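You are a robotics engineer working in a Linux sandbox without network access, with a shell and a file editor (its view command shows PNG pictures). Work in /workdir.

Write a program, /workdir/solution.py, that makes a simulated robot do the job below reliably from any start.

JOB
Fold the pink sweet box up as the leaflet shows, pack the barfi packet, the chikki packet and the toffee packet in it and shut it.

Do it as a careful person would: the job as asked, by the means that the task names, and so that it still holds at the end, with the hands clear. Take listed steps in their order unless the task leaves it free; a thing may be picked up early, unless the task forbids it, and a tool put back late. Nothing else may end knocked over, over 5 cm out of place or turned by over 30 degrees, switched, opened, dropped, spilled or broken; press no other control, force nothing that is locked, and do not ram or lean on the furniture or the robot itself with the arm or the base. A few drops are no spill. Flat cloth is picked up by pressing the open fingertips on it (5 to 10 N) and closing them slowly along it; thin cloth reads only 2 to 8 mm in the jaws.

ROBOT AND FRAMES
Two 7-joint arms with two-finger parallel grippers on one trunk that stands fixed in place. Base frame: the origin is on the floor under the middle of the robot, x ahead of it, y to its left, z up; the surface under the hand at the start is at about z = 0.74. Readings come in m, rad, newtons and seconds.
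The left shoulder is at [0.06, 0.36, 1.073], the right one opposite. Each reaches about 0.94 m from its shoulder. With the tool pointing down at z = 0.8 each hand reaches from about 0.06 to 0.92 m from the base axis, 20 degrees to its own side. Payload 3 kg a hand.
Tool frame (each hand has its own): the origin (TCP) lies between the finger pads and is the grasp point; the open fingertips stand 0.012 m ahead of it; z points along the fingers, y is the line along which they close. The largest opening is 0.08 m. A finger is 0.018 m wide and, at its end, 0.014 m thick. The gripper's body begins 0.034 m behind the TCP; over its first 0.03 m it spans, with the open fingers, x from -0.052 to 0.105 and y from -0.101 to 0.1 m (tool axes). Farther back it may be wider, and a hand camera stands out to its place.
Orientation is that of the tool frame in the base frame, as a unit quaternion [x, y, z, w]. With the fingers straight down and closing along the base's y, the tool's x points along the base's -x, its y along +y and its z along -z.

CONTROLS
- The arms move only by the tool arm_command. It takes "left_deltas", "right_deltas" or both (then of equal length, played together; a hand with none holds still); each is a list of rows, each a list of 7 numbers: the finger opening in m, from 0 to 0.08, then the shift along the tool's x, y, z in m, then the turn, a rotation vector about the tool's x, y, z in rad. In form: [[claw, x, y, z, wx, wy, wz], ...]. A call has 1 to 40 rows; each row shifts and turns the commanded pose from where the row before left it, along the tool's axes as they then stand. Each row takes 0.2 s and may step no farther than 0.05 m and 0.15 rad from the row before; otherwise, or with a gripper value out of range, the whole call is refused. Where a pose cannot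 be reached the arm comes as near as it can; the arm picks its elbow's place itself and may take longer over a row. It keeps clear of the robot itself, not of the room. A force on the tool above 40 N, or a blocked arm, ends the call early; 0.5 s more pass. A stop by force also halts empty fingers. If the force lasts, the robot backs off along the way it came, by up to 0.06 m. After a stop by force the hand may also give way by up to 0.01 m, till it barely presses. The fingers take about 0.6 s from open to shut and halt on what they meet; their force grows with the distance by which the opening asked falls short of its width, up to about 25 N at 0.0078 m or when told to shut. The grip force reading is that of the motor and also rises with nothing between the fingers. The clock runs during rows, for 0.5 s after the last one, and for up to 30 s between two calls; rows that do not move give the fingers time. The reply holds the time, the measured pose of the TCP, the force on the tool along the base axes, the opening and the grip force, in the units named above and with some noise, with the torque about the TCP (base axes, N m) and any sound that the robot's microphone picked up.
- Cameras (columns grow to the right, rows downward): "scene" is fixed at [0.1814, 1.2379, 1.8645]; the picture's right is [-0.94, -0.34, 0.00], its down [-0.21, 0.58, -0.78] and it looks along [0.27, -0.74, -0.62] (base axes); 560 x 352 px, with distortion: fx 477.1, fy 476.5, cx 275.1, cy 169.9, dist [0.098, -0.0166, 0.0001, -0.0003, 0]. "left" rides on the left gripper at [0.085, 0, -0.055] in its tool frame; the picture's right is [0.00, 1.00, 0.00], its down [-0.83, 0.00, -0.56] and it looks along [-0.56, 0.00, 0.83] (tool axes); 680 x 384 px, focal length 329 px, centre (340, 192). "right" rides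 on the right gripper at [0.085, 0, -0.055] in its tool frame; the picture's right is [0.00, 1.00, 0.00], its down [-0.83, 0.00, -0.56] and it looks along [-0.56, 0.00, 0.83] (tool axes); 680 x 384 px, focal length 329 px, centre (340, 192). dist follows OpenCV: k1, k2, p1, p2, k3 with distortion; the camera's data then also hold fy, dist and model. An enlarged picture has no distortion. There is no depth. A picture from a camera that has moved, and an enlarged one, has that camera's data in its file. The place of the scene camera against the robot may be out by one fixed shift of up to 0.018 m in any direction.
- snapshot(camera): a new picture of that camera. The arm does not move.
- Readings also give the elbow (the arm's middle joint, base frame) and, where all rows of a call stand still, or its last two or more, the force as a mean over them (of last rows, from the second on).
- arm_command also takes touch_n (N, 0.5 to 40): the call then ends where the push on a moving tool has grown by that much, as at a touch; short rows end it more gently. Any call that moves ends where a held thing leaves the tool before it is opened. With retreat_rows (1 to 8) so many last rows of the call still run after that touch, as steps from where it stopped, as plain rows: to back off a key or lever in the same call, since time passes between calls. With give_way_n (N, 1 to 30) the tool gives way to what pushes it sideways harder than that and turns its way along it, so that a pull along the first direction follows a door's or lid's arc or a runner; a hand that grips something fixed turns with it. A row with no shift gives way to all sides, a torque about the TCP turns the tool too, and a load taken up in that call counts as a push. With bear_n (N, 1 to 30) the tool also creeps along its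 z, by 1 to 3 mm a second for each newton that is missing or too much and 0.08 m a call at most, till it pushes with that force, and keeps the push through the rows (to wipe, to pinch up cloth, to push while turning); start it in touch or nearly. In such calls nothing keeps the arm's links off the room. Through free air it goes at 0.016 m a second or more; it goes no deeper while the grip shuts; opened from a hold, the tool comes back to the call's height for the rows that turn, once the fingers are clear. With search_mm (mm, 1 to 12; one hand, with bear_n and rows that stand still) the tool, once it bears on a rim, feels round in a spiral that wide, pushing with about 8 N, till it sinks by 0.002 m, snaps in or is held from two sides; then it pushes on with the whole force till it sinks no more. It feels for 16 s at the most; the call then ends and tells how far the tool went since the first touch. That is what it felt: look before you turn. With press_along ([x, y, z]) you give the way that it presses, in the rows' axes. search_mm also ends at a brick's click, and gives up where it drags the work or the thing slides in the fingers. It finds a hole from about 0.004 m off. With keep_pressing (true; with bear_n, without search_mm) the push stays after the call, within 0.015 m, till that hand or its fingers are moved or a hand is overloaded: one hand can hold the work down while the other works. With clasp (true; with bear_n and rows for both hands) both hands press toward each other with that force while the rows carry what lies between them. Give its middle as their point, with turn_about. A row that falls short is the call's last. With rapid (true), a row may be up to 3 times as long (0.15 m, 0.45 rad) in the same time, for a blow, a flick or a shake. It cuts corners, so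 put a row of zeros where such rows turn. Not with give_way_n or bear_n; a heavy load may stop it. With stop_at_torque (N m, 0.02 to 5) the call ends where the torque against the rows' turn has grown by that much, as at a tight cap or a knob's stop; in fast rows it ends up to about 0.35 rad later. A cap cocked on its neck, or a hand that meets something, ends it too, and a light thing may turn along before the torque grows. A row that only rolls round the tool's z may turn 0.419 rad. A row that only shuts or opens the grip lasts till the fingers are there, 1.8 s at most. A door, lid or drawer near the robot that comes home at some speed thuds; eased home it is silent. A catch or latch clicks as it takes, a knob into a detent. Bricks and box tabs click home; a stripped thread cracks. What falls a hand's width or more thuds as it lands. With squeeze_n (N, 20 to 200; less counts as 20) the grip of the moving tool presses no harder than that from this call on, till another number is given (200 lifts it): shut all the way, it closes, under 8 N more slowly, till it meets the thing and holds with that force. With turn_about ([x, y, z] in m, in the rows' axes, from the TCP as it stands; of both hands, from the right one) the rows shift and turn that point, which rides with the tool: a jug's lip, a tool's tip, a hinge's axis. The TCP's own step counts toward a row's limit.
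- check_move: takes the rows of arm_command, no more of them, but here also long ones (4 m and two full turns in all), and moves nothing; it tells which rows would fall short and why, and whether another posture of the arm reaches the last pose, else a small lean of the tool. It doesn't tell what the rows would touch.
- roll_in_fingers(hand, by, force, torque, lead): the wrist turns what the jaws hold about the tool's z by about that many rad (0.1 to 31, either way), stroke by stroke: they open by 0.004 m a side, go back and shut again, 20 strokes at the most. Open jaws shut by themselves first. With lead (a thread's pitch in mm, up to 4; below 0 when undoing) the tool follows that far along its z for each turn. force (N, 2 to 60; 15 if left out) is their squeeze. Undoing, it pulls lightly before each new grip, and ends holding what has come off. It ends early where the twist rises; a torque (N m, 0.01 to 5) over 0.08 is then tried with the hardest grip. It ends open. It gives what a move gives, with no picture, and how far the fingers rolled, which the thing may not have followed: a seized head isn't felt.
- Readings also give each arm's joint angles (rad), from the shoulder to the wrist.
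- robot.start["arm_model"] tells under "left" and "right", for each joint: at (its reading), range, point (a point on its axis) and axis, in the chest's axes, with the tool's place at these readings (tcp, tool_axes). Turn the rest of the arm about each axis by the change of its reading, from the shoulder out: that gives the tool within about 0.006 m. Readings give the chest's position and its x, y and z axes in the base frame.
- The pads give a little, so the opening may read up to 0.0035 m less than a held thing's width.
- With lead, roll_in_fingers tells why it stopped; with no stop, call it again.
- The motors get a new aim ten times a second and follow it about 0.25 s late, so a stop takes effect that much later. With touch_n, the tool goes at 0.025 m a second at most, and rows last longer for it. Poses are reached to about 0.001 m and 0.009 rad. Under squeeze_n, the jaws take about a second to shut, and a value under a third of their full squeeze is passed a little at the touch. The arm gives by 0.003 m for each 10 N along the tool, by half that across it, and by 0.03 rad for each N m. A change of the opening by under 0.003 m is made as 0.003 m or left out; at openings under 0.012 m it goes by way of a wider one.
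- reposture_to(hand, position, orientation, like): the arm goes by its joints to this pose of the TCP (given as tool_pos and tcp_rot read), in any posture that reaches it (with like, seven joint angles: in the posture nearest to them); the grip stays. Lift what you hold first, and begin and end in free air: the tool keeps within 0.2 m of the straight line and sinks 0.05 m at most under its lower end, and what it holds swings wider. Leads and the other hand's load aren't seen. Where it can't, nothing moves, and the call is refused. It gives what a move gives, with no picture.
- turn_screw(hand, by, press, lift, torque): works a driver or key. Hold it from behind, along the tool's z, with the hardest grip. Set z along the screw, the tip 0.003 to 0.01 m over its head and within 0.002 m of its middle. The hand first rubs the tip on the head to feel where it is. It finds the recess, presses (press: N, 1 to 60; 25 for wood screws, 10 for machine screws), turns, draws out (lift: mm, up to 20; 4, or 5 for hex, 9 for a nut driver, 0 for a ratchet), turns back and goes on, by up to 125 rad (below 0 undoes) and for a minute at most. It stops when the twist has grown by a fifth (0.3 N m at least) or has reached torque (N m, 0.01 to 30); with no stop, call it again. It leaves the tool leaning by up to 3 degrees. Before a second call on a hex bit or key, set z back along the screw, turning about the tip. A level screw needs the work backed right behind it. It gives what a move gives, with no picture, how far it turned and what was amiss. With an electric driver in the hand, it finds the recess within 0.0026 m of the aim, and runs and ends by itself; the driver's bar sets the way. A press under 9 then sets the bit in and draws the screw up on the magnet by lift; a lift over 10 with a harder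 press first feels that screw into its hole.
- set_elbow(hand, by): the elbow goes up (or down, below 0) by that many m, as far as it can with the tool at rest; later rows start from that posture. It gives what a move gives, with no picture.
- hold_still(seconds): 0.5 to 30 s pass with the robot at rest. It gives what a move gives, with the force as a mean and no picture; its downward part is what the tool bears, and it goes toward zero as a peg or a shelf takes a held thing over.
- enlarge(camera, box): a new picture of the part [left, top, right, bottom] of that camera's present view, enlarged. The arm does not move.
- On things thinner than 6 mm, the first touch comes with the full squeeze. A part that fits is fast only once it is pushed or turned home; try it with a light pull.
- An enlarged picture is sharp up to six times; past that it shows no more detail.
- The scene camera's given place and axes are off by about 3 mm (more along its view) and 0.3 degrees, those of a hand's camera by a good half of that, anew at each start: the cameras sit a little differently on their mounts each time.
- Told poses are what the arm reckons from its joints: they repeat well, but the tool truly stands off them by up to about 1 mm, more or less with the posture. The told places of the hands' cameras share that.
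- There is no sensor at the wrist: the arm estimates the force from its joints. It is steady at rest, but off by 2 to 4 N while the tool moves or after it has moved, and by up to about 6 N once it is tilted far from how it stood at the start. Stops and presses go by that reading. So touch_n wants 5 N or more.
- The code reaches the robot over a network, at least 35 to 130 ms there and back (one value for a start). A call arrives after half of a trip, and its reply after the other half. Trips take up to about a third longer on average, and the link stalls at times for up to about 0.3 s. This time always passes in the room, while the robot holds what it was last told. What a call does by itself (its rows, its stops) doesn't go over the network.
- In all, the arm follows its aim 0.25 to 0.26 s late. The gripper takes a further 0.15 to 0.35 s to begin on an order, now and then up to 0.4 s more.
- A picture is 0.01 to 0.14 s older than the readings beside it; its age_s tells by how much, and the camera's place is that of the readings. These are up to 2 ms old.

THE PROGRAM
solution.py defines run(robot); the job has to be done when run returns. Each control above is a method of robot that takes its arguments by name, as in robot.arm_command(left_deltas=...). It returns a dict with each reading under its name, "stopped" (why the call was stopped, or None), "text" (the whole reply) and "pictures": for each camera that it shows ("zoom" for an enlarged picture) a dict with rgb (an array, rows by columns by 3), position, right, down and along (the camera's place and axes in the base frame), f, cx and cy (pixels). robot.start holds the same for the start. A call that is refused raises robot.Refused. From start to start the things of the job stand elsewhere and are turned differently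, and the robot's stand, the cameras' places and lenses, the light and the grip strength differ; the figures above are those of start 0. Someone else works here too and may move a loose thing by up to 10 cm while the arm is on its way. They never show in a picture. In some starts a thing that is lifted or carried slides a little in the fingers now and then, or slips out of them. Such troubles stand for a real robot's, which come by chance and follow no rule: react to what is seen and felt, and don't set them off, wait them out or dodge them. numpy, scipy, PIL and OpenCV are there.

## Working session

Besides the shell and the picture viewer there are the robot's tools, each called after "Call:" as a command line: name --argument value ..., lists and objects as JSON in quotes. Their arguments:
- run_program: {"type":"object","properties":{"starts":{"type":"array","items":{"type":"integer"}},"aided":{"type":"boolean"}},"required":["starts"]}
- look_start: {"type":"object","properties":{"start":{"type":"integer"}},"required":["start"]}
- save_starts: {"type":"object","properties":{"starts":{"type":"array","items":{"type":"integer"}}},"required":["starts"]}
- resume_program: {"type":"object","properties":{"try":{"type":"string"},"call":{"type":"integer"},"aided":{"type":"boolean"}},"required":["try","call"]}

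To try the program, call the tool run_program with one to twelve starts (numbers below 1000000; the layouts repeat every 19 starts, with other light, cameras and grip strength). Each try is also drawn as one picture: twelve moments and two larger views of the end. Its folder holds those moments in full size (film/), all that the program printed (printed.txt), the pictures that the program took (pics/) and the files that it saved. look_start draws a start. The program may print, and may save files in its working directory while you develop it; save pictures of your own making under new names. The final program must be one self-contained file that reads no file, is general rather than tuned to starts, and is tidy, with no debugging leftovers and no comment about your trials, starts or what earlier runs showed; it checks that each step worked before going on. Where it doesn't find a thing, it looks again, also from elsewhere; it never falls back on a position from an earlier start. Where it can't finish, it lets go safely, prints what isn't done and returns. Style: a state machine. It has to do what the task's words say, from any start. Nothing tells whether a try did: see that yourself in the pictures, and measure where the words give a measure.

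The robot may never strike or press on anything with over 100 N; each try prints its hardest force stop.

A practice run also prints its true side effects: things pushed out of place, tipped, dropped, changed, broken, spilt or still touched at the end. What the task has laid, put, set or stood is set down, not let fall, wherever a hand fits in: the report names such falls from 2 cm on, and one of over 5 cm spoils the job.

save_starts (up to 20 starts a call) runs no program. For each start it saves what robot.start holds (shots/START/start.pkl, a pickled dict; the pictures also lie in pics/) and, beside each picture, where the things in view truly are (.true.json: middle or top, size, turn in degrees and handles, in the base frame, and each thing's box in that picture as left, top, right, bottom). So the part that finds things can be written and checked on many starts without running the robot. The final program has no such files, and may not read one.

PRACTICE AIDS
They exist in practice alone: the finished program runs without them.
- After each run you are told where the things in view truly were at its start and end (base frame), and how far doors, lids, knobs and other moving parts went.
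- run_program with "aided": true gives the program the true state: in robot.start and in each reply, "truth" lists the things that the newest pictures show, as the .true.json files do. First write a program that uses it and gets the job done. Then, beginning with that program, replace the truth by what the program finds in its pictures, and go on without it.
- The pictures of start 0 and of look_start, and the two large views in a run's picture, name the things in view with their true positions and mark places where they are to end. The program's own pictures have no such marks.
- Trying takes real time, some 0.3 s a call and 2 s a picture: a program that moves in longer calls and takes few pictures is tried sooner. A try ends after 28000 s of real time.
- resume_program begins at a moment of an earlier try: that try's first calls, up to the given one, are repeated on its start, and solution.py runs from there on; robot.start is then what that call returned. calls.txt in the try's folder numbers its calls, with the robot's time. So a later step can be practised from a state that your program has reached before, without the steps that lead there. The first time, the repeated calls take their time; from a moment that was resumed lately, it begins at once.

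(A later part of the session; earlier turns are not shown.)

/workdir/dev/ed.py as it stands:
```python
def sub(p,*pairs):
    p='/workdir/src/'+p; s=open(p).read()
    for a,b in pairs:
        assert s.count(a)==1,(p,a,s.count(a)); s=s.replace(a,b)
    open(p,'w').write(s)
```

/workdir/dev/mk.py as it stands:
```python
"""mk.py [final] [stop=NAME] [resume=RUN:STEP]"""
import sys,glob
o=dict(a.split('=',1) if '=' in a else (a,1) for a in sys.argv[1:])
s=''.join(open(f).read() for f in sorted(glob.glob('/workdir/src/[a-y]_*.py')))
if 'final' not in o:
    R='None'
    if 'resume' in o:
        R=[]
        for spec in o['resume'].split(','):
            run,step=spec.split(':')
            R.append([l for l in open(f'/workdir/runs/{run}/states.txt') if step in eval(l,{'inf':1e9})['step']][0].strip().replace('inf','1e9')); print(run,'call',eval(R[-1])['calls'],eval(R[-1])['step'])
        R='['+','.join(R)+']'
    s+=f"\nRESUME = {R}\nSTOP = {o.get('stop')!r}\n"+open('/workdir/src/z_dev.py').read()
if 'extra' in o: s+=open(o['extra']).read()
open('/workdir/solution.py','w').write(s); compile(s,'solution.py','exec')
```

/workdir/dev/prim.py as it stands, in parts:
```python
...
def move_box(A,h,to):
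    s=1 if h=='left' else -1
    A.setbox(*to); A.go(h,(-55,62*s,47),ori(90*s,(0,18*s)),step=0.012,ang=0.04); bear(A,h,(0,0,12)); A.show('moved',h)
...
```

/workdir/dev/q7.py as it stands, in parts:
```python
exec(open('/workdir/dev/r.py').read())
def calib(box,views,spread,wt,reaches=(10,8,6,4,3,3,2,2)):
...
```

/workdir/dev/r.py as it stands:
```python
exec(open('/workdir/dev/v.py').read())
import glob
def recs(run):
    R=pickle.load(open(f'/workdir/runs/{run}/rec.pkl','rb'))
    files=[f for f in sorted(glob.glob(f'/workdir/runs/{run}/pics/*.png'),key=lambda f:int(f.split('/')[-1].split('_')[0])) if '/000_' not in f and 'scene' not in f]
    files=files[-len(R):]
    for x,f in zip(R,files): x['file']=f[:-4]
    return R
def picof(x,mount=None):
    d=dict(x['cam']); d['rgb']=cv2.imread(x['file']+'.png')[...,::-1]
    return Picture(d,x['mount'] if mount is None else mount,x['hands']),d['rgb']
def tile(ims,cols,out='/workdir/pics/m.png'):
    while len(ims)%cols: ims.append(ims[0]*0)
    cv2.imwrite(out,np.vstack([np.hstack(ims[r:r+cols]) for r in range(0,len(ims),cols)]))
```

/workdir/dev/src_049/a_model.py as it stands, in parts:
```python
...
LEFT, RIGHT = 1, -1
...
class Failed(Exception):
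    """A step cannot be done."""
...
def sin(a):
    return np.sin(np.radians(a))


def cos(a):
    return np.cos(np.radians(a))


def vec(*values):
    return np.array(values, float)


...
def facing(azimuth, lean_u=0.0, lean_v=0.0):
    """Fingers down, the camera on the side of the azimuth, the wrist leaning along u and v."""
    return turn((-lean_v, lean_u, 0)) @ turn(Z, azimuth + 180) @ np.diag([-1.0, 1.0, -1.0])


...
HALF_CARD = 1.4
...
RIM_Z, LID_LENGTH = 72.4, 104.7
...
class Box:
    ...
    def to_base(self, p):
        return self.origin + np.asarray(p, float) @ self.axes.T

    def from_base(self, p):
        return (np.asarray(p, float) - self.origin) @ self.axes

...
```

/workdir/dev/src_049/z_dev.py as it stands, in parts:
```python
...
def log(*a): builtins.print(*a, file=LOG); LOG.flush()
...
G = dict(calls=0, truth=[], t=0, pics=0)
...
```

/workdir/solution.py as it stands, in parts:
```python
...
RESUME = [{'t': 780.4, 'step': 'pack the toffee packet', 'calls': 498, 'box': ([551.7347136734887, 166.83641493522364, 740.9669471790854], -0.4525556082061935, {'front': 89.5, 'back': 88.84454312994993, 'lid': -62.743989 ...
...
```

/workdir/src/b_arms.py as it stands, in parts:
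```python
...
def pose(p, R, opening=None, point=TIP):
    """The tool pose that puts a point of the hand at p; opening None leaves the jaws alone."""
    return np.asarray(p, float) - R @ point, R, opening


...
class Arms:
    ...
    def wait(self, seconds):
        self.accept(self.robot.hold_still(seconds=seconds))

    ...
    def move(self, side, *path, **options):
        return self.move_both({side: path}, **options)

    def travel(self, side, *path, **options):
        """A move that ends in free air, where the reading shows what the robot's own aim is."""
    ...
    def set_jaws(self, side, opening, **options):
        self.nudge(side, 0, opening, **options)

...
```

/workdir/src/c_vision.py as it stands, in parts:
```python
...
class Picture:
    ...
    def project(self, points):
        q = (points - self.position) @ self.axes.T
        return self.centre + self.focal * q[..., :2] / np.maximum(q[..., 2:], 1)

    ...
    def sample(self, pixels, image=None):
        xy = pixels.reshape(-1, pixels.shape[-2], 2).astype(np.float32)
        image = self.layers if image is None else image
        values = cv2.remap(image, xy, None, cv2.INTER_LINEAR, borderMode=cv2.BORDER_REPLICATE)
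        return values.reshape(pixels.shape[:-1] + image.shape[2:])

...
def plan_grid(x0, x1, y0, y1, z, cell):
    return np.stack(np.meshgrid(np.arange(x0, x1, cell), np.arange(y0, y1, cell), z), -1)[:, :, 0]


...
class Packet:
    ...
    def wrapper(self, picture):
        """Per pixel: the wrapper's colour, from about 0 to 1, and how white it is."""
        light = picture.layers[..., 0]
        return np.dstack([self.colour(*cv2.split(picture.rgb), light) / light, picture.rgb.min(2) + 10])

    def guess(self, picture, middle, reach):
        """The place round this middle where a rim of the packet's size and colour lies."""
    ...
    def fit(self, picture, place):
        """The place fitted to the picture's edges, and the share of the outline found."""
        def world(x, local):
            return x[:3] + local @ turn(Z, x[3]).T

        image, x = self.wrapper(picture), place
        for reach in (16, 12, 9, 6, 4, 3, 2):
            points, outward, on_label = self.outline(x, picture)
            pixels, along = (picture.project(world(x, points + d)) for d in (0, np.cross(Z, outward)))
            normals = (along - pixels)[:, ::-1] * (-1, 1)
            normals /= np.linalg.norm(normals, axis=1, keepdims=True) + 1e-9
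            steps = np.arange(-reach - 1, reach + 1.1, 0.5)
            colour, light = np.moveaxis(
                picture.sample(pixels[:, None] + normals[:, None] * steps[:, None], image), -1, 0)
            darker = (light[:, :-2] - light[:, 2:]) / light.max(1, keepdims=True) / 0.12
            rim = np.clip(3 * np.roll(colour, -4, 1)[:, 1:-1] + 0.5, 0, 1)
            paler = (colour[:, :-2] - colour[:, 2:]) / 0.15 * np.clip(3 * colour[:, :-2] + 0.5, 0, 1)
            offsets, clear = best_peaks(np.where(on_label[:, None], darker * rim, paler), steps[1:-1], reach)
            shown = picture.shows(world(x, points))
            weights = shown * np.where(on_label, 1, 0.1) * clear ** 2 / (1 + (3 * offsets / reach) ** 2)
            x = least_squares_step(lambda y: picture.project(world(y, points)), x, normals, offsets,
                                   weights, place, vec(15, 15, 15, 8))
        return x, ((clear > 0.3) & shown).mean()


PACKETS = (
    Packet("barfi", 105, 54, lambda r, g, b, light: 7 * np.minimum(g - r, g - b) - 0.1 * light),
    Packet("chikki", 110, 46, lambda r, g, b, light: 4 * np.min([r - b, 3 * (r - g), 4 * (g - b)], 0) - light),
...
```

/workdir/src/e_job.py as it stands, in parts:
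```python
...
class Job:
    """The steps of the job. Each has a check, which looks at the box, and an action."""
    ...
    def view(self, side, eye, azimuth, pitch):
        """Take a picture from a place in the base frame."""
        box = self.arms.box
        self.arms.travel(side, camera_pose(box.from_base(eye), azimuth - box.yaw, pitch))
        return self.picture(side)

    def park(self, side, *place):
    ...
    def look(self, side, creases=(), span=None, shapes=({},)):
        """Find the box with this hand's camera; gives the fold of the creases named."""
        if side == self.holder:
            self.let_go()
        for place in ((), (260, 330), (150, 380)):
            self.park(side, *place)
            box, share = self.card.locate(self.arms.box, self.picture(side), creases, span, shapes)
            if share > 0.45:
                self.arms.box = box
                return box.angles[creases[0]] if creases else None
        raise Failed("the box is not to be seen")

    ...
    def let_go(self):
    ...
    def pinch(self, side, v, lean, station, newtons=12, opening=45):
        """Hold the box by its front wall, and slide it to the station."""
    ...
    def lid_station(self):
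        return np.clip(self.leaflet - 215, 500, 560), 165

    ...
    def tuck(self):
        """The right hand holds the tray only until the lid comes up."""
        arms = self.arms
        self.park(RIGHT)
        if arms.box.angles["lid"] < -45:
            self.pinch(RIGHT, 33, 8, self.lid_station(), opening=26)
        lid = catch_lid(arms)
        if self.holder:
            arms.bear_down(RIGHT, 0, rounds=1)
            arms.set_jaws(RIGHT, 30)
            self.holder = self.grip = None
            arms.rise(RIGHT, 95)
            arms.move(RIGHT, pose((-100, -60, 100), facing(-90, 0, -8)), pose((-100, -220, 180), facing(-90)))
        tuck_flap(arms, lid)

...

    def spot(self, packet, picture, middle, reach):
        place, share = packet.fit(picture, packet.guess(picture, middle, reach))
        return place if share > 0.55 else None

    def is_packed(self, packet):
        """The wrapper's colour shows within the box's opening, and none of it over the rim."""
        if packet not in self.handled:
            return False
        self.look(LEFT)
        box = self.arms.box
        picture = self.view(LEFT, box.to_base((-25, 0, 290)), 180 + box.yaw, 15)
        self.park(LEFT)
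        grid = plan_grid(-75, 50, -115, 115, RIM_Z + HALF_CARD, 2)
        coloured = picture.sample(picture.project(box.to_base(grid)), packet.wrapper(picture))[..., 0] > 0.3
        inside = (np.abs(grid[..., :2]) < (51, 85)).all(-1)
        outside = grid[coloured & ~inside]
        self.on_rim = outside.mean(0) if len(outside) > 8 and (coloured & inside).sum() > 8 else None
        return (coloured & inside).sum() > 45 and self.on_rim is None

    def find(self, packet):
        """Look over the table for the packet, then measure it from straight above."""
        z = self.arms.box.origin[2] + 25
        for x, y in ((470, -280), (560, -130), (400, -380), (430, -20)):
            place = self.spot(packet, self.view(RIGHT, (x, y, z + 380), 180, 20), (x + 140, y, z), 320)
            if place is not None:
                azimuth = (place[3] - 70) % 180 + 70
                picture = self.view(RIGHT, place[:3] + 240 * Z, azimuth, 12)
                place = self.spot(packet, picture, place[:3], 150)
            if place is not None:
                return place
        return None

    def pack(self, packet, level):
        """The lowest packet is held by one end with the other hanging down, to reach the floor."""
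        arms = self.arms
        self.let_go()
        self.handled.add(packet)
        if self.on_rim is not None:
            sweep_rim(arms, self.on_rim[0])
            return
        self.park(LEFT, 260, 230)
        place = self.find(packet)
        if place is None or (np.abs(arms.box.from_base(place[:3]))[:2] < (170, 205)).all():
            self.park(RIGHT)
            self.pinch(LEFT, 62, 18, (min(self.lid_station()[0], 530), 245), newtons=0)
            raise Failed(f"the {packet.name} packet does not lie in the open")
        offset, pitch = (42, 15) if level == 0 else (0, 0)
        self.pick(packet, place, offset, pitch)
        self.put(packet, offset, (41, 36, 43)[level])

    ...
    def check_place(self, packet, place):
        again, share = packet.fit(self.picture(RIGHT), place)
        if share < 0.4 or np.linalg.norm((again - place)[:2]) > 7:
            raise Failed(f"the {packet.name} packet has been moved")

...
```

```bash
cd /workdir && cat dev/v.py | head -30; cat > /tmp/v1.py <<'P'
exec(open('/workdir/dev/r.py').read())
R=recs('051_start27')
ims=[]
for c in (466,491,493,499,501,533):
    x=[x for x in R if x['call']==c][0]; p,rgb=picof(x); ims.append(cv2.putText(rgb[...,::-1].copy(),str(c),(5,20),0,0.6,(0,0,255),2))
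tile(ims,2)
P
python3 /tmp/v1.py
```

```text
import json,pickle,time,sys
exec(open('/workdir/src/a_model.py').read()+open('/workdir/src/b_arms.py').read()+open('/workdir/src/c_vision.py').read())
np.set_printoptions(suppress=True,precision=2,linewidth=160)
CARD=Card()
def load(p):
    d=json.load(open(p+'.json')); d['rgb']=cv2.imread(p+'.png')[...,::-1]
    for k in ('position','right','down','along'): d[k]=np.array(d[k])
    return d
def overlay(box,pic,raw,k=2):
    im=cv2.resize(np.ascontiguousarray(raw[...,::-1]),None,fx=k,fy=k,interpolation=cv2.INTER_CUBIC)
    _,_,px,n,w=CARD.outline(box,pic)
    if len(px):
        off,cl=pic.card_edges(px,n,1.5)
        for p,c,ww in zip(px,cl,w): cv2.circle(im,tuple(np.round(((p+.5)*k-.5)*8).astype(int)),10,(0,255,0) if c>.5 else (255,60,0),-1,cv2.LINE_AA,3)
    return im
```

View /workdir/pics/m.png

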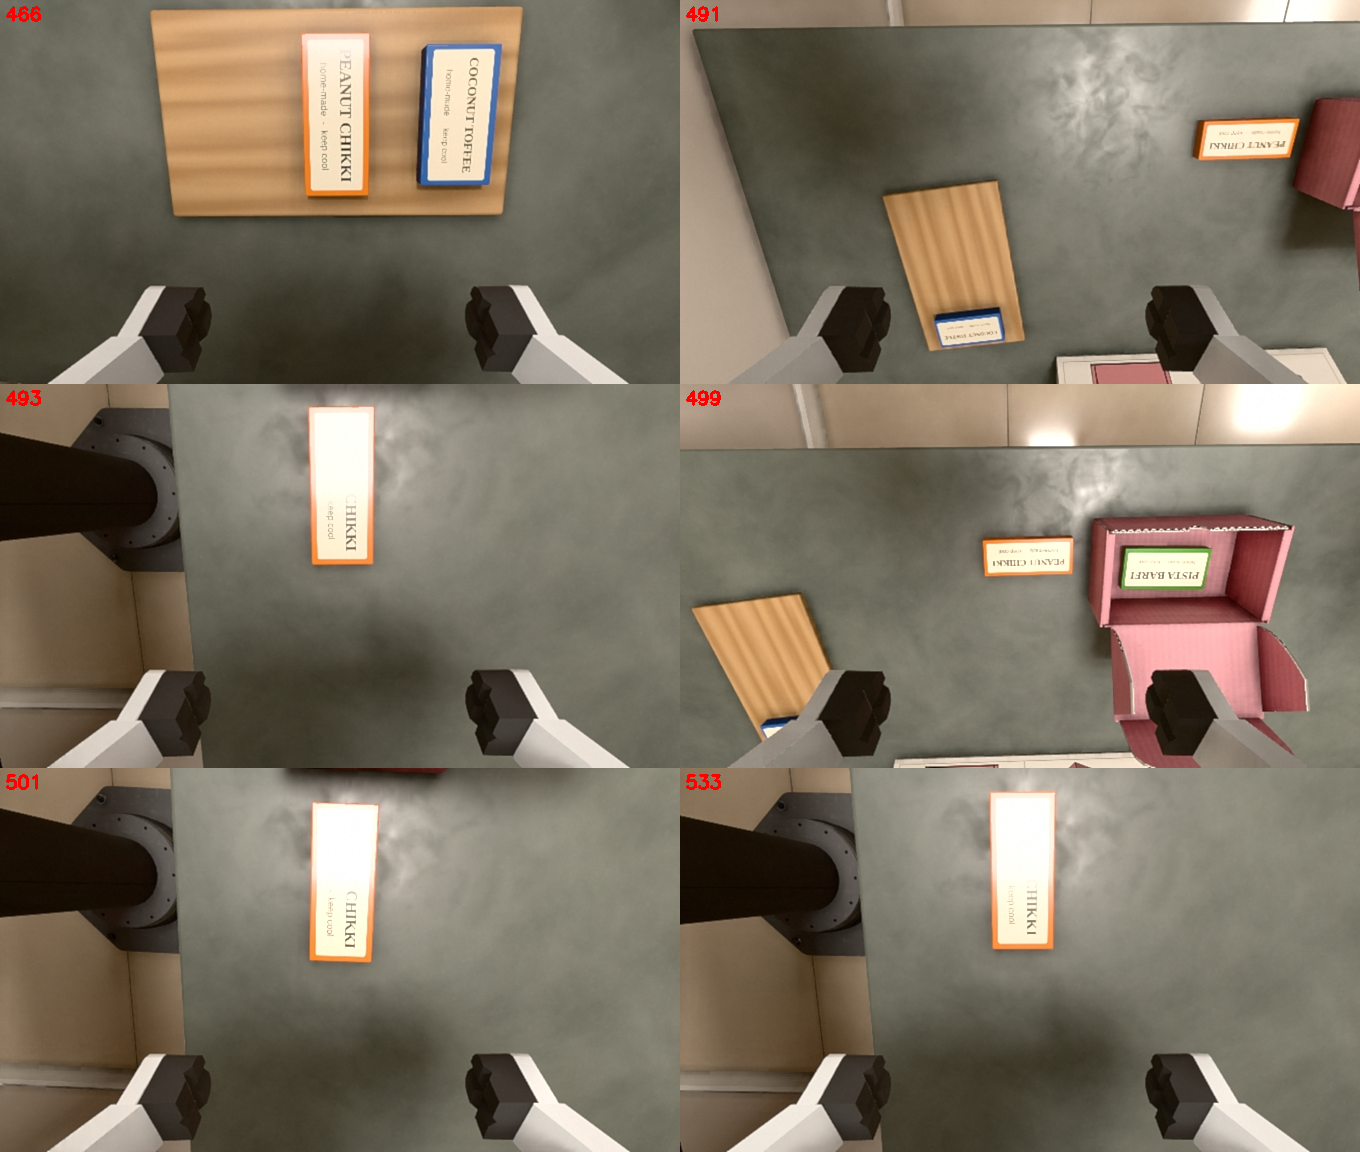

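```bash
cd /workdir && for r in 23 25 29 30 31 33 35 36; do echo "-- $r: $(sed -n '/== tuck/,$p' runs/049_start$r/log.txt | grep look | grep -oE ' L=[-0-9/]+' | tr -d '\n')"; done; grep -h -B1 "has been moved" runs/04*/log.txt | grep fit | cut -c1-150; sed -n '/== tuck/,/== press/p' runs/052_start19/moves.txt | sed -E 's/ \|.*//; s/ (l[a-z]+|r[a-z]+)=[-0-9.]+//g; s/ +/ /g' | cut -c1-150 | tail -24
```

```text
-- 23:  L=-64 L=-64 L=-63 L=62 L=62 L=91
-- 25:  L=-62 L=-61 L=-61 L=23/18 L=64 L=64 L=91
-- 29:  L=-63 L=-63 L=-63 L=22/18 L=63 L=63 L=91
-- 30:  L=-63 L=-63 L=-64 L=22/17 L=62 L=62 L=91
-- 31:  L=-64 L=-63 L=-63 L=62 L=61 L=90
-- 33:  L=-62/-65 L=-61 L=-62 L=24/18 L=63 L=64 L=92
-- 35:  L=-65 L=-64 L=-64 L=22/18 L=62 L=62 L=91
-- 36:  L=-63 L=-63 L=-63 L=22/18 L=62 L=62 L=91
  fit#412 barfi 0.01 [ 738.9 -137.3  760.2  172.9] (array([20.9, 28.7, -5.8]), np.float64(0.9), 0)
  fit#412 barfi 0.02 [ 738.2 -144.6  761.9  171.6] (array([20.2, 21.4, -4.1]), np.float64(-0.4), 0)
#538 846.2 r[-54.7 -32.9 45.3] F[ 0.8 -0. 11.7] g2.9 B=89.1 F=89.5 true[-0.1 0. ] -0.2
#539 847.0 l[ 11.4 199.9 229.3] F[ 0.4 0.4 -1. ] g79.8 B=89.1 F=89.5 true[-0.1 0. ] -0.2
#541 849.8 l[191.7 31. 169.7] F[-1. 0. -0.9] g49.8 B=89.1 T=69.5 F=89.6 L=-64.8 true[ 0.3 -0.1] 0.0
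#542 854.0 l[ 79.3 30.7 162. ] F[6.6 0.1 8.2] g49.4 B=91.1 T=109.0 F=89.1 L=-26.9 true[0.3 0. ] 0.1
#543 854.9 r[-55.6 -33.8 45.4] F[-1.1 0. 2.8] g2.9 B=91.1 T=111.6 F=89.1 L=-27.6 true[-0.9 -0.6] 0.3
#544 856.5 r[-55.9 -33.9 45.1] F[-1.2 -1.5 -2.6] g29.8 B=91.1 T=112.8 F=89.4 L=-27.5 true[-1.2 -0.8] 0.3
#545 857.7 r[-56.4 -35.5 91.5] F[-2. -1.6 -2.4] g29.8 B=91.1 T=111.1 F=89.4 L=-33.6 true[-5.2 -4.2] 5.0
#546 859.6 r[ -99.9 -220.3 179.6] F[ 1.5 -0.5 -1.3] g29.8 B=91.1 T=113.3 L=-33.3 true[-5. -4.3] 5.1
#547 865.6 l[-18.3 29.7 95.5] F[ 0.6 -1. 2.5] g50.5 B=91.1 T=125.7 F=89.4 L=51.0 true[-5.5 -3.2] 4.6
#548 866.5 l[-23.5 29.7 91.2] F[ 0.3 -3. 4.5] g50.7 B=91.1 T=121.2 F=89.4 L=61.7 true[-5.8 -3.1] 4.6
#550 870.4 l[-27.6 29.8 103.4] F[0. 0.2 1.6] g50.0 touch B=91.0 T=109.5 F=89.4 L=54.3 true[-6. -2.6] 3.7
#551 871.5 l[-27.9 30. 110.7] F[-0.8 -1.3 -0.1] g50.0 B=91.0 T=103.8 F=89.4 L=50.2 true[-5.4 -2.7] 3.7
#552 873.1 l[-27.8 30.2 199.5] F[-1.2 -0.5 -0.8] g49.8 T=76.4 F=89.4 L=17.3 true[-5.5 -2.6] 3.8
#553 875.4 l[ 12.1 198.5 229.5] F[ 1.3 0.3 -0.9] g79.8 T=76.4 L=17.3 true[-5.9 -2.7] 3.8
#555 877.5 r[ -4.7 -200. 230.9] F[ 0.9 -0.8 0.2] g79.4 T=76.4 L=17.3 true[-0.7 0.2] -0.0
#556 880.6 l[ 2.5 30.8 173.5] F[-0.5 0.1 -0.7] g49.8 B=91.0 T=76.4 F=89.4 L=17.3 true[-0.5 0.2] -0.1
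#557 882.9 l[ -2. 30.8 123.5] F[-1.7 -0.8 0.9] g50.0 B=90.8 T=116.6 F=89.4 L=31.7 true[-0.5 0.2] -0.1
#558 885.1 l[-17.5 30.7 95.2] F[ 1.9 -1. 2. ] g50.5 B=91.1 T=119.0 F=89.5 L=54.2 true[-1.6 0.8] 0.5
#559 886.0 l[-23.5 30.6 91.5] F[ 1.7 -1.1 3.2] g50.7 B=91.1 T=109.1 F=89.5 L=64.9 true[-1.7 0.7] 0.3
#561 889.5 l[-25.2 30.5 97.9] F[1.3 0.6 0.8] g50.0 touch B=91.1 T=107.6 F=89.5 L=60.0 true[-1.9 0.8] 0.5
#562 891.1 l[-28.2 30. 109.8] F[-0. -0.6 0.3] g49.8 B=91.1 T=107.8 F=89.5 L=59.1 true[-2. 0.7] 0.6
#563 892.6 l[-28.4 30.2 200.8] F[ 0.2 -0.5 -0.6] g49.8 B=91.1 T=107.8 F=89.5 L=59.1 true[-2. 0.7] 0.5
#564 894.3 l[ 25.9 199.2 229.5] F[-0.2 0.2 -0.8] g79.8 true[-1.9 0.7] 0.6
== press the lid shut
```

```bash
cd /workdir && cat > /tmp/e2.py <<'P'
exec(open('/workdir/dev/ed.py').read())
s=open('/workdir/src/e_job.py').read()
a=s.index('    def is_packed(self, packet):'); b=s.index('    def pack(self, packet, level):')
s=s[:a]+'''    def is_packed(self, packet):
        """The wrapper's colour shows within the box's opening, and none of it over the rim."""
        if packet not in self.handled:
            return False
        self.look(LEFT)
        box, grid = self.arms.box, plan_grid(-75, 50, -115, 115, RIM_Z + HALF_CARD, 2)
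        opening = (np.abs(grid[..., :2]) < (51, 85)).all(-1)
        for eye, azimuth, pitch in (((-25, 0, 290), 180, 15), ((0, 130, 280), 90, 25)):
            picture = self.view(LEFT, box.to_base(eye), azimuth + box.yaw, pitch)
            coloured = picture.sample(picture.project(box.to_base(grid)), packet.wrapper(picture))[..., 0] > 0.3
            inside, outside = grid[coloured & opening], grid[coloured & ~opening]
            self.on_rim = outside.mean(0) if min(len(inside), len(outside)) > 8 else None
            if len(inside) > 45:
                return self.on_rim is None
        return False

    def find(self, packet):
        """Look over the table for the packet, then measure it from above, or aslant if it glares."""
        z = self.arms.box.origin[2] + 25
        for x, y in ((470, -280), (560, -130), (400, -380), (430, -20)):
            rough = self.spot(packet, self.view(RIGHT, (x, y, z + 380), 180, 20), (x + 140, y, z), 320)
            if rough is None:
                continue
            azimuth = (rough[3] - 70) % 180 + 70
            for back, pitch in ((0, 12), (110, 34)):
                eye = rough[:3] + vec(back * cos(azimuth), back * sin(azimuth), 240)
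                place = self.spot(packet, self.view(RIGHT, eye, azimuth, pitch), rough[:3], 150)
                if place is not None:
                    return place
        return None

'''+s[b:]
s=s.replace("if share < 0.4 or np.linalg","if share < 0.25 or np.linalg")
open('/workdir/src/e_job.py','w').write(s)
P
python3 /tmp/e2.py && python3 dev/mk.py "resume=049_start27:chikki" && grep -n "fit#.*0\.[0-6][0-9] \[" runs/049*/log.txt runs/046*/log.txt | cut -c1-150
```

```text
049_start27 call 461 pack the chikki packet
runs/049_start30/log.txt:81:  fit#445 chikki 0.65 [ 604.5 -281.4  762.7   95.8] (array([ 1.5, -0.4, -3.3]), np.float64(-0.2), 0)
runs/049_start31/log.txt:79:  fit#445 chikki 0.67 [ 597.9 -290.7  762.4   97.8] (array([-0.1,  0.3, -3.6]), np.float64(-0.2), 0)
runs/049_start31/log.txt:85:  fit#471 chikki 0.68 [ 662.1 -297.6  762.1   97.4] (array([ 0.1,  0.4, -3.9]), np.float64(0.4), 0)
runs/049_start36/log.txt:89:  fit#583 barfi 0.62 [ 492.2 -209.4  765.6   37.6] (array([ 2.2, -1.4, -0.4]), np.float64(-3.4), 0)
runs/046_start2/log.txt:75:  fit#412 barfi 0.01 [ 738.9 -137.3  760.2  172.9] (array([20.9, 28.7, -5.8]), np.float64(0.9), 0)
runs/046_start2/log.txt:80:  fit#421 barfi 0.01 [498.7 105.4 764.6  89.7] (array([-219.3,  271.4,   -1.4]), np.float64(-82.3), 0)
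runs/046_start2/log.txt:88:  fit#440 barfi 0.00 [498.6 110.2 758.3  90.3] (array([-219.4,  276.2,   -7.7]), np.float64(-81.7), 0)
runs/046_start2/log.txt:96:  fit#459 barfi 0.00 [498.5 109.2 760.9  90.3] (array([-219.5,  275.2,   -5.1]), np.float64(-81.7), 0)
runs/046_start7/log.txt:86:  fit#465 chikki 0.21 [566.7 165.8 776.   88.5] (array([  6.7, 359.8,  15. ]), np.float64(-58.5), 5)
runs/046_start7/log.txt:87:  fit#469 chikki 0.21 [ 555.4 -196.5  764.7  148.6] (array([-4.6, -2.5,  3.7]), np.float64(1.6), 5)
runs/046_start7/log.txt:89:  fit#473 chikki 0.61 [ 560.7 -194.5  757.   147.4] (array([ 0.7, -0.5, -4. ]), np.float64(0.4), 5)
runs/046_start7/log.txt:102:  fit#516 toffee 0.00 [564.9 159.6 791.2  65. ] (array([-52.1, 559.6,  25.2]), np.float64(56.0), 0)
runs/046_start7/log.txt:109:  fit#538 toffee 0.00 [565.1 159.5 791.2  65. ] (array([-52.9, 560.5,  25.2]), np.float64(55.0), 0)
```

```bash
cd /workdir && cat > /tmp/e3.py <<'P'
exec(open('/workdir/dev/ed.py').read())
sub('e_job.py',
('''    def spot(self, packet, picture, middle, reach):
        place, share = packet.fit(picture, packet.guess(picture, middle, reach))
        return place if share > 0.55 else None

''',''),
('''        """Look over the table for the packet, then measure it from above, or aslant if it glares."""''',
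 '''        """Look over the table for the packet, then measure it from near by, twice if it glares."""'''),
('''            rough = self.spot(packet, self.view(RIGHT, (x, y, z + 380), 180, 20), (x + 140, y, z), 320)
            if rough is None:
                continue
''','''            rough, share = packet.spot(self.view(RIGHT, (x, y, z + 380), 180, 20), (x + 140, y, z), 320)
            if share < 0.55:
                continue
'''),
('''            for back, pitch in ((0, 12), (110, 34)):''','''            for back, pitch, least in ((90, 28, 0.55), (0, 12, 0.25)):'''),
('''                place = self.spot(packet, self.view(RIGHT, eye, azimuth, pitch), rough[:3], 150)
                if place is not None:
''','''                place, share = packet.spot(self.view(RIGHT, eye, azimuth, pitch), rough[:3], 150)
                if share > least:
'''))
sub('c_vision.py',
('''        return x, ((clear > 0.3) & shown).mean()
''','''        return x, ((clear > 0.3) & shown).mean()

    def spot(self, picture, middle, reach):
        return self.fit(picture, self.guess(picture, middle, reach))
'''))
P
python3 /tmp/e3.py && python3 dev/mk.py "resume=049_start27:chikki,049_start33:roll the left,049_start34:fold the flap"
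```

```text
049_start27 call 461 pack the chikki packet
049_start33 call 206 roll the left wall
049_start34 call 410 fold the flap
```

Call:
resume_program --try "049_start27" --call 461 --aided true

```text
start 27: the program ran to its end; ended at 969 s after 104 calls; force stops 0; side effects: none; picture: runs/053_start27/film.png
truly, at the start (base frame, m): pink sweet box middle [0.537, -0.013, 0.741], turned -97.0 degrees; barfi packet middle [0.653, -0.377, 0.758], turned -83.0 degrees; pink sweet box inside top [0.541, -0.014, 0.743], turned -97.0 degrees; chikki packet middle [0.738, -0.366, 0.758], turned -83.0 degrees; toffee packet middle [0.822, -0.355, 0.758], turned -83.0 degrees; pink sweet box front wall middle [0.448, -0.003, 0.741], turned to -0.0 degrees (shut 90.0, open 0.0); pink sweet box left front ear middle [0.463, 0.11, 0.741], turned to -0.0 degrees (shut 90.0, open 0.0); pink sweet box right inner wall middle [0.513, -0.218, 0.741], turned to 0.0 degrees (shut 90.0, open 0.0); pink sweet box right wall top middle [0.517, -0.18, 0.741], turned to 0.0 degrees (shut 90.0, open 0.0); pink sweet box left outer wall middle [0.552, 0.115, 0.741], turned to -0.0 degrees (shut 90.0, open 0.0); pink sweet box right front ear middle [0.436, -0.116, 0.741], turned to -0.0 degrees (shut 90.0, open 0.0); pink sweet box left wall top middle [0.556, 0.154, 0.741], turned to 0.0 degrees (shut 90.0, open 0.0); pink sweet box right outer wall middle [0.522, -0.141, 0.741], turned to -0.0 degrees (shut 90.0, open 0.0); pink sweet box left inner wall middle [0.561, 0.191, 0.741], turned to 0.0 degrees (shut 90.0, open 0.0); pink sweet box back wall middle [0.626, -0.024, 0.741], turned to -0.0 degrees (shut 90.0, open 0.0); pink sweet box left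 back ear middle [0.638, 0.09, 0.741], turned to 0.0 degrees (shut 90.0, open 0.0)
truly, at the end (base frame, m): pink sweet box right wall top middle [0.559, 0.072, 0.813], turned to 89.6 degrees (shut 90.0, open 0.0); pink sweet box left wall top middle [0.54, 0.251, 0.813], turned to 89.8 degrees (shut 90.0, open 0.0); pink sweet box right lid wing middle [0.56, 0.08, 0.784], turned to 89.2 degrees (shut 90.0, open 0.0); pink sweet box right outer wall middle [0.559, 0.069, 0.777], turned to 89.6 degrees (shut 90.0, open 0.0); pink sweet box left lid wing middle [0.543, 0.243, 0.784], turned to 90.5 degrees (shut 90.0, open 0.0); pink sweet box left outer wall middle [0.54, 0.255, 0.777], turned to 89.6 degrees (shut 90.0, open 0.0); pink sweet box right inner wall middle [0.558, 0.076, 0.778], turned to 89.8 degrees (shut 90.0, open 0.0); pink sweet box left inner wall middle [0.541, 0.248, 0.778], turned to 89.6 degrees (shut 90.0, open 0.0); pink sweet box lid middle [0.55, 0.162, 0.811], turned to 90.9 degrees (shut 90.0, open 0.0); pink sweet box back wall middle [0.603, 0.167, 0.777], turned to 91.0 degrees (shut 90.0, open 0.0); pink sweet box tuck flap middle [0.498, 0.156, 0.777], turned to 88.7 degrees (shut 90.0, open 0.0); pink sweet box front wall middle [0.495, 0.156, 0.777], turned to 89.3 degrees (shut 90.0, open 0.0); sweets board middle [0.738, -0.366, 0.745], turned -83.0 degrees; sweet box leaflet middle [0.984, -0.012, 0.873], turned -88.0 degrees
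truly, parts that move: pink sweet box front wall turns from 90 (shut) to 0 (open) degrees: -0 at the start, -0 to 90 on the way, 89.3 at the end; pink sweet box left front ear turns from 90 (shut) to 0 (open) degrees: -0 at the start, -0 to 89.5 on the way, 89.5 at the end; pink sweet box right inner wall turns from 90 (shut) to 0 (open) degrees: 0 at the start, 0 to 89.8 on the way, 89.8 at the end; pink sweet box right wall top turns from 90 (shut) to 0 (open) degrees: 0 at the start, 0 to 89.7 on the way, 89.6 at the end; pink sweet box left outer wall turns from 90 (shut) to 0 (open) degrees: -0 at the start, -0 to 89.6 on the way, 89.6 at the end; pink sweet box right front ear turns from 90 (shut) to 0 (open) degrees: -0 at the start, -0 to 89.5 on the way, 89.5 at the end; pink sweet box left wall top turns from 90 (shut) to 0 (open) degrees: 0 at the start, 0 to 89.8 on the way, 89.8 at the end; pink sweet box right outer wall turns from 90 (shut) to 0 (open) degrees: -0 at the start, -0 to 89.6 on the way, 89.6 at the end
The box is packed and shut.
```

```bash
cd /workdir; cut -c1-170 runs/053_start27/log.txt
```

```text
== pack the chikki packet #461 t=770
  fit#464 chikki 0.88 [ 737.3 -366.3  764.2   97.5] (array([-0.7, -0.3, -1.8]), np.float64(0.5), 0)
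  fit#466 chikki 1.00 [ 737.3 -368.6  761.5   97.5] (array([-0.7, -2.6, -4.5]), np.float64(0.5), 0)
  fit#468 chikki 1.00 [ 737.1 -368.8  763.    97.5] (array([-0.9, -2.8, -3. ]), np.float64(0.5), 0)
  look#476l 0.85 at [557.8 164.8] 0.9 true[0.5 0.1] 0.0 B=89 L=-63 rw=93/90 
  look#485l 0.80 at [557.6 165.1] 0.9 true[ 0.5 -0.1] -0.1 B=89 L=-63 rw=93/90 
== pack the toffee packet #487 t=811
  fit#490 toffee 0.99 [ 824.5 -354.2  760.1   97.5] (array([ 2.5,  0.8, -5.9]), np.float64(0.5), 0)
  fit#492 toffee 1.00 [ 821.3 -357.4  763.4   97.4] (array([-0.7, -2.4, -2.6]), np.float64(0.4), 0)
  fit#494 toffee 1.00 [ 821.2 -357.6  763.8   97.5] (array([-0.8, -2.6, -2.2]), np.float64(0.5), 0)
  look#502l 0.82 at [557.6 165.1] 1.0 true[ 0.4 -0.2] -0.2 B=89 L=-63 rw=94/90 
  look#511l 0.80 at [557.5 164.8] 1.0 true[0.7 0.2] -0.1 B=89 L=-63 rw=94/90 
== tuck the flap in #513 t=854
  look#515l 0.81 at [557.6 164.9] 1.1 true[0.7 0.1] -0.3 B=89 L=-63 rw=94/90 
  look#522l 0.80 at [557.2 164.6] 0.8 true[1.  0.4] 0.1 B=89 L=-63 rw=94/90 
  look#529l 0.81 at [556.3 164.3] 0.9 true[0.7 0.4] -0.2 B=89 L=-63 rw=94/90 
   >> #539 stopped in row 6 (left hand): the held thing left the tool; the commanded pose is now the measured one
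  look#543l 0.80 at [551.2 162.1] 5.8 true[-0.1 -0.7] -0.3 B=89 L=22/17 rw=91/89 7.1s
   >> #550 stopped in row 3 (left hand): the held thing left the tool; the commanded pose is now the measured one
  look#554l 0.70 at [548.6 162. ] 5.6 true[ 1.9 -0.5] 0.4 B=89 L=62/59 rw=92/89 7.1s
== press the lid shut #554 t=932
  look#556l 0.75 at [548.2 161. ] 5.1 true[2.3 0.5] 0.8 B=89 L=63/59 rw=92/89 7.2s
  look#563l 0.78 at [549.5 162.2] 6.1 true[ 0.1 -0.6] -0.3 B=89 L=91 rw=92/89 
== end #563 t=966
!! The box is packed and shut.
```

```bash
cd /workdir && cat > /tmp/e4.py <<'P'
exec(open('/workdir/dev/ed.py').read())
sub('e_job.py',
('''        self.let_go()
        self.handled.add(packet)
''','''        self.let_go()
        x, y = self.lid_station()
        if packet not in self.handled and arms.box.origin[1] > y + 40:
            self.move_box(x, y)
        self.handled.add(packet)
'''),
('''            self.park(RIGHT)
            self.pinch(LEFT, 62, 18, (min(self.lid_station()[0], 530), 245), newtons=0)
''','''            self.move_box(min(x, 530), y + 80)
'''),
('''    def pack(self, packet, level):''','''    def move_box(self, x, y):
        self.park(RIGHT)
        self.pinch(LEFT, 62, 18, (x, y), newtons=0)
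        self.let_go()

    def pack(self, packet, level):'''))
P
grep -c move_box src/e_job.py || python3 /tmp/e4.py; cat > dev/xd.py <<'P'

DROPS = eval(open("/dev/null").read() or "DROPS_HERE")
_put = Job.put
def put(job, packet, offset, height):
    v = DROPS.pop(packet.name, None)
    if v is None: return _put(job, packet, offset, height)
    arms = job.arms; R = facing(90, -7)
    arms.move(RIGHT, pose((-30, -250, 90), R), step=30)
    arms.travel(RIGHT, pose((-20, -220, 140), R), pose((-12, v - offset, 140), R))
    arms.carrying = False; arms.set_jaws(RIGHT, 80); arms.wait(1)
    job.picture(LEFT)
    log("  dropped", [(t["name"], arms.box.from_base(1000 * np.array(t["centre"])), round(t["yaw"]), t["tilt"]) for t in G["truth"] if t["name"].startswith(packet.name)])
    raise Failed("forced drop")
Job.put = put
P
sed -i 's/^DROPS = .*/DROPS = DROPS_HERE/' dev/xd.py
cat > dev/drop.sh <<'P'
#!/bin/bash
# drop.sh RESUME "dict"
sed "s/DROPS_HERE/$2/" /workdir/dev/xd.py > /tmp/xd.py; python3 /workdir/dev/mk.py "resume=$1" extra=/tmp/xd.py "stop=tuck the flap in"
P
chmod +x dev/drop.sh; dev/drop.sh 049_start29:barfi "dict(barfi=-150, chikki=-112, toffee=-88)"
```

```text
0
049_start29 call 425 pack the barfi packet
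```

Call:
resume_program --try "049_start29" --call 425 --aided true

```text
start 29: the program ran to its end; ended at 1044 s after 237 calls; force stops 0; side effects: gb chikki was dropped, not set down; chikki packet was let fall 11 cm into its place; picture: runs/054_start29/film.png
truly, at the start (base frame, m): pink sweet box middle [0.525, 0.171, 0.741], turned -88.0 degrees; barfi packet middle [0.546, -0.349, 0.758], turned -38.0 degrees; pink sweet box inside top [0.529, 0.172, 0.743], turned -88.0 degrees; chikki packet middle [0.598, -0.281, 0.758], turned -38.0 degrees; toffee packet middle [0.65, -0.214, 0.758], turned -38.0 degrees; pink sweet box left back ear middle [0.609, 0.288, 0.741], turned to 0.0 degrees (shut 90.0, open 0.0); pink sweet box back wall middle [0.614, 0.175, 0.741], turned to -0.0 degrees (shut 90.0, open 0.0); pink sweet box left lid wing middle [0.698, 0.286, 0.741], turned to 0.0 degrees (shut 90.0, open 0.0); pink sweet box left outer wall middle [0.52, 0.3, 0.741], turned to -0.0 degrees (shut 90.0, open 0.0); pink sweet box lid middle [0.702, 0.178, 0.741], turned to -0.0 degrees (shut 90.0, open 0.0); sweets board middle [0.598, -0.281, 0.745], turned -38.0 degrees; pink sweet box left wall top middle [0.519, 0.339, 0.741], turned to 0.0 degrees (shut 90.0, open 0.0); pink sweet box left inner wall middle [0.517, 0.377, 0.741], turned to 0.0 degrees (shut 90.0, open 0.0); pink sweet box tuck flap middle [0.786, 0.18, 0.741], turned to -0.0 degrees (shut 90.0, open 0.0); pink sweet box left front ear middle [0.433, 0.282, 0.741], turned to -0.0 degrees (shut 90.0, open 0.0); pink sweet box right back ear middle [0.617, 0.061, 0.741], turned to 0.0 degrees (shut 90.0, open 0.0)
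truly, at the end (base frame, m): 
truly, parts that move: pink sweet box left back ear turns from 90 (shut) to 0 (open) degrees: 0 at the start, -28.4 to 145.8 on the way, 89.5 at the end; pink sweet box back wall turns from 90 (shut) to 0 (open) degrees: -0 at the start, -0 to 148.5 on the way, 89.3 at the end; pink sweet box left lid wing turns from 90 (shut) to 0 (open) degrees: 0 at the start, -1.5 to 153 on the way, 89.8 at the end; pink sweet box left outer wall turns from 90 (shut) to 0 (open) degrees: -0 at the start, -0 to 90.3 on the way, 89.6 at the end; pink sweet box lid turns from 90 (shut) to 0 (open) degrees: -0 at the start, -106.6 to 9 on the way, -63.7 at the end; pink sweet box left wall top turns from 90 (shut) to 0 (open) degrees: 0 at the start, 0 to 99.1 on the way, 89.3 at the end; pink sweet box left inner wall turns from 90 (shut) to 0 (open) degrees: 0 at the start, 0 to 109.7 on the way, 90.1 at the end; pink sweet box tuck flap turns from 90 (shut) to 0 (open) degrees: -0 at the start, -3 to 129.5 on the way, 70.1 at the end
pack the barfi packet: forced drop
pack the barfi packet: the barfi packet does not lie in the open
pack the chikki packet: forced drop
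pack the chikki packet: a move was stopped: stopped in row 2 (right hand): the arm was blocked (forearm on something outside); the commanded pose is now the measured one
pack the chikki packet: a move was stopped: stopped in row 2 (right hand): the arm was blocked (forearm on something outside); the commanded pose is now the measured one
pack the chikki packet: a move was stopped: stopped in row 2 (right hand): the arm was blocked (forearm on something outside); the commanded pose is now the measured one
pack the chikki packet: a move was stopped: stopped in row 3 (right hand): the arm was blocked (forearm on something outside); the commanded pose is now the measured one
pack the chikki packet: a move was stopped: stopped in row 2 (right hand): the arm was blocked (forearm on something outside); the commanded pose is now the measured one
pack the chikki packet: a move was stopped: stopped in row 2 (right hand): the arm was blocked (forearm on something outside); the commanded pose is now the measured one
Not done: pack the chikki packet and what follows.
```

```bash
cd /workdir; cut -c1-170 runs/054_start29/log.txt
```

```text
== pack the barfi packet #425 t=684
  fit#433 barfi 1.00 [ 548.7 -348.1  761.8  142.3] (array([ 2.7,  0.9, -4.2]), np.float64(0.3), 0)
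  fit#435 barfi 1.00 [ 549.5 -349.2  762.   142.3] (array([ 3.5, -0.2, -4. ]), np.float64(0.3), 0)
  fit#437 barfi 0.83 [ 549.  -349.1  760.8  142.3] (array([ 3. , -0.1, -5.2]), np.float64(0.3), 0)
   >> #445 heard: thud
  dropped [('barfi packet', array([ -12.1, -162.5,    8. ]), -88, 0)]
!! pack the barfi packet: forced drop
  look#455l 0.84 at [555.6 166.6] -0.6 true[-0.5 -1.6] -0.0 B=89 L=-64 
  fit#462 barfi 0.91 [544.6  -4.3 763.5  91.6] (array([ 1.6, -9.3,  7.5]), np.float64(-0.4), 0)
  fit#464 barfi 1.00 [545.3   4.2 751.9  91.6] (array([ 2.3, -0.8, -4.1]), np.float64(-0.4), 0)
  look#470r 0.72 at [555.1 164.8] -0.3 true[-0.2 -0.1] -0.2 B=89 L=-64 lw=94/90 
  look#478r 0.81 at [528.2 246. ] -0.2 true[-0.9 -0.6] -0.2 B=89 L=-64 lw=94/90 
!! pack the barfi packet: the barfi packet does not lie in the open
  look#488l 0.84 at [528.2 246.5] -0.4 true[-0.7 -1.7] 0.1 B=89 L=-63 
  fit#495 barfi 0.92 [544.2  -3.9 764.2  91.6] (array([ 1.2, -8.9,  8.2]), np.float64(-0.4), 0)
  fit#497 barfi 1.00 [545.    4.2 751.5  91.6] (array([ 2. , -0.8, -4.5]), np.float64(-0.4), 0)
  fit#499 barfi 0.82 [545.    4.  751.   91.5] (array([ 2., -1., -5.]), np.float64(-0.5), 0)
  look#507l 0.88 at [528.4 246. ] -0.4 true[-0.8 -1.3] 0.1 B=89 L=-63 
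  look#516l 0.93 at [527.9 246. ] -0.6 true[-0.9 -1.7] 0.0 B=89 L=-63 
== pack the chikki packet #518 t=822
  look#524r 0.85 at [528.  244.5] -0.5 true[-1.1 -0.1] -0.1 B=89 L=-62 lw=94/90 
  look#532r 0.84 at [557.9 165. ] -0.0 true[-0.8 -0.4] -0.3 B=89 L=-62 lw=94/90 
  fit#541 chikki 0.97 [ 599.2 -280.3  765.9  142.4] (array([ 1.2,  0.7, -0.1]), np.float64(0.4), 0)
  fit#543 chikki 0.97 [ 601.9 -281.2  762.5  142.3] (array([ 3.9, -0.2, -3.5]), np.float64(0.3), 0)
  fit#545 chikki 0.99 [ 601.7 -282.8  761.9  142.4] (array([ 3.7, -1.8, -4.1]), np.float64(0.4), 0)
  dropped []
!! pack the chikki packet: forced drop
  look#563l 0.89 at [557.9 166.7] -0.2 ? B=89 L=-62 
  fit#570 chikki 0.45 [546.  -45.1 762.2  89.6] []
  fit#572 chikki 0.27 [ 662.5 -251.4  761.4   54.8] []
   >> #573 the right forearm leant on something, up to 63 N
   >> #573 stopped in row 8 (right hand): the arm was blocked (forearm on something outside); the commanded pose is now the measured one
   >> #574 the right forearm leant on something, up to 33 N
   >> #574 stopped in row 2 (right hand): the arm was blocked (forearm on something outside); the commanded pose is now the measured one
!! pack the chikki packet: a move was stopped: stopped in row 2 (right hand): the arm was blocked (forearm on something outside); the commanded pose is now the measured o
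   >> #575 the right forearm leant on something, up to 20 N
   >> #576 the right forearm leant on something, up to 20 N
  look#578l 0.90 at [558.2 166.6] -0.2 ? B=89 L=-61 
  fit#585 chikki 0.42 [546.9 -44.7 762.6  89.6] []
  fit#587 chikki 0.22 [ 661.  -250.2  764.2   54.4] []
   >> #588 the right forearm leant on something, up to 70 N
   >> #588 stopped in row 8 (right hand): the arm was blocked (forearm on something outside); the commanded pose is now the measured one
   >> #589 the right forearm leant on something, up to 38 N
   >> #589 stopped in row 2 (right hand): the arm was blocked (forearm on something outside); the commanded pose is now the measured one
!! pack the chikki packet: a move was stopped: stopped in row 2 (right hand): the arm was blocked (forearm on something outside); the commanded pose is now the measured o
  look#593l 0.90 at [557.8 166.2] -0.2 ? B=89 L=-61 
  fit#600 chikki 0.45 [546.5 -45.4 763.1  91.3] []
  fit#602 chikki 0.26 [ 662.1 -251.1  762.2   55.5] []
   >> #603 the right forearm leant on something, up to 97 N
   >> #603 stopped in row 8 (right hand): the arm was blocked (forearm on something outside); the commanded pose is now the measured one
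   >> #604 the right forearm leant on something, up to 44 N
   >> #604 stopped in row 2 (right hand): the arm was blocked (forearm on something outside); the commanded pose is now the measured one
!! pack the chikki packet: a move was stopped: stopped in row 2 (right hand): the arm was blocked (forearm on something outside); the commanded pose is now the measured o
  look#608l 0.89 at [557.9 166.3] -0.2 ? B=89 L=-62 
  fit#615 chikki 0.44 [547.1 -44.9 762.5  89.9] []
  fit#617 chikki 0.22 [ 663.  -251.3  761.2   57.5] []
   >> #618 the right forearm leant on something, up to 62 N
   >> #618 stopped in row 8 (right hand): the arm was blocked (forearm on something outside); the commanded pose is now the measured one
   >> #619 the right forearm leant on something, up to 53 N
   >> #619 stopped in row 3 (right hand): the arm was blocked (forearm on something outside); the commanded pose is now the measured one
!! pack the chikki packet: a move was stopped: stopped in row 3 (right hand): the arm was blocked (forearm on something outside); the commanded pose is now the measured o
   >> #620 the right forearm leant on something, up to 15 N
   >> #621 the right forearm leant on something, up to 8 N
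  look#623l 0.88 at [558.  166.5] -0.1 ? B=89 L=-61 
  fit#630 chikki 0.42 [547.  -45.1 762.2  91. ] []
  fit#632 chikki 0.25 [ 662.6 -253.9  759.3   57. ] []
   >> #633 the right forearm leant on something, up to 66 N
   >> #633 stopped in row 8 (right hand): the arm was blocked (forearm on something outside); the commanded pose is now the measured one
   >> #634 the right forearm leant on something, up to 43 N
   >> #634 stopped in row 2 (right hand): the arm was blocked (forearm on something outside); the commanded pose is now the measured one
!! pack the chikki packet: a move was stopped: stopped in row 2 (right hand): the arm was blocked (forearm on something outside); the commanded pose is now the measured o
   >> #635 the right forearm leant on something, up to 26 N
   >> #636 the right forearm leant on something, up to 29 N
  look#638l 0.92 at [557.9 166.4] -0.2 ? B=89 L=-61 
  fit#645 chikki 0.45 [547.2 -44.7 762.5  90.7] []
  fit#647 chikki 0.24 [ 662.5 -251.3  761.1   54.4] []
   >> #648 the right forearm leant on something, up to 108 N
   >> #648 stopped in row 7 (right hand): the arm was blocked (forearm on something outside); the commanded pose is now the measured one
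   >> #649 the right forearm leant on something, up to 61 N
   >> #649 stopped in row 2 (right hand): the arm was blocked (forearm on something outside); the commanded pose is now the measured one
!! pack the chikki packet: a move was stopped: stopped in row 2 (right hand): the arm was blocked (forearm on something outside); the commanded pose is now the measured o
  look#653l 0.91 at [557.8 166.3] -0.2 ? B=89 L=-61 
!! Not done: pack the chikki packet and what follows.
```

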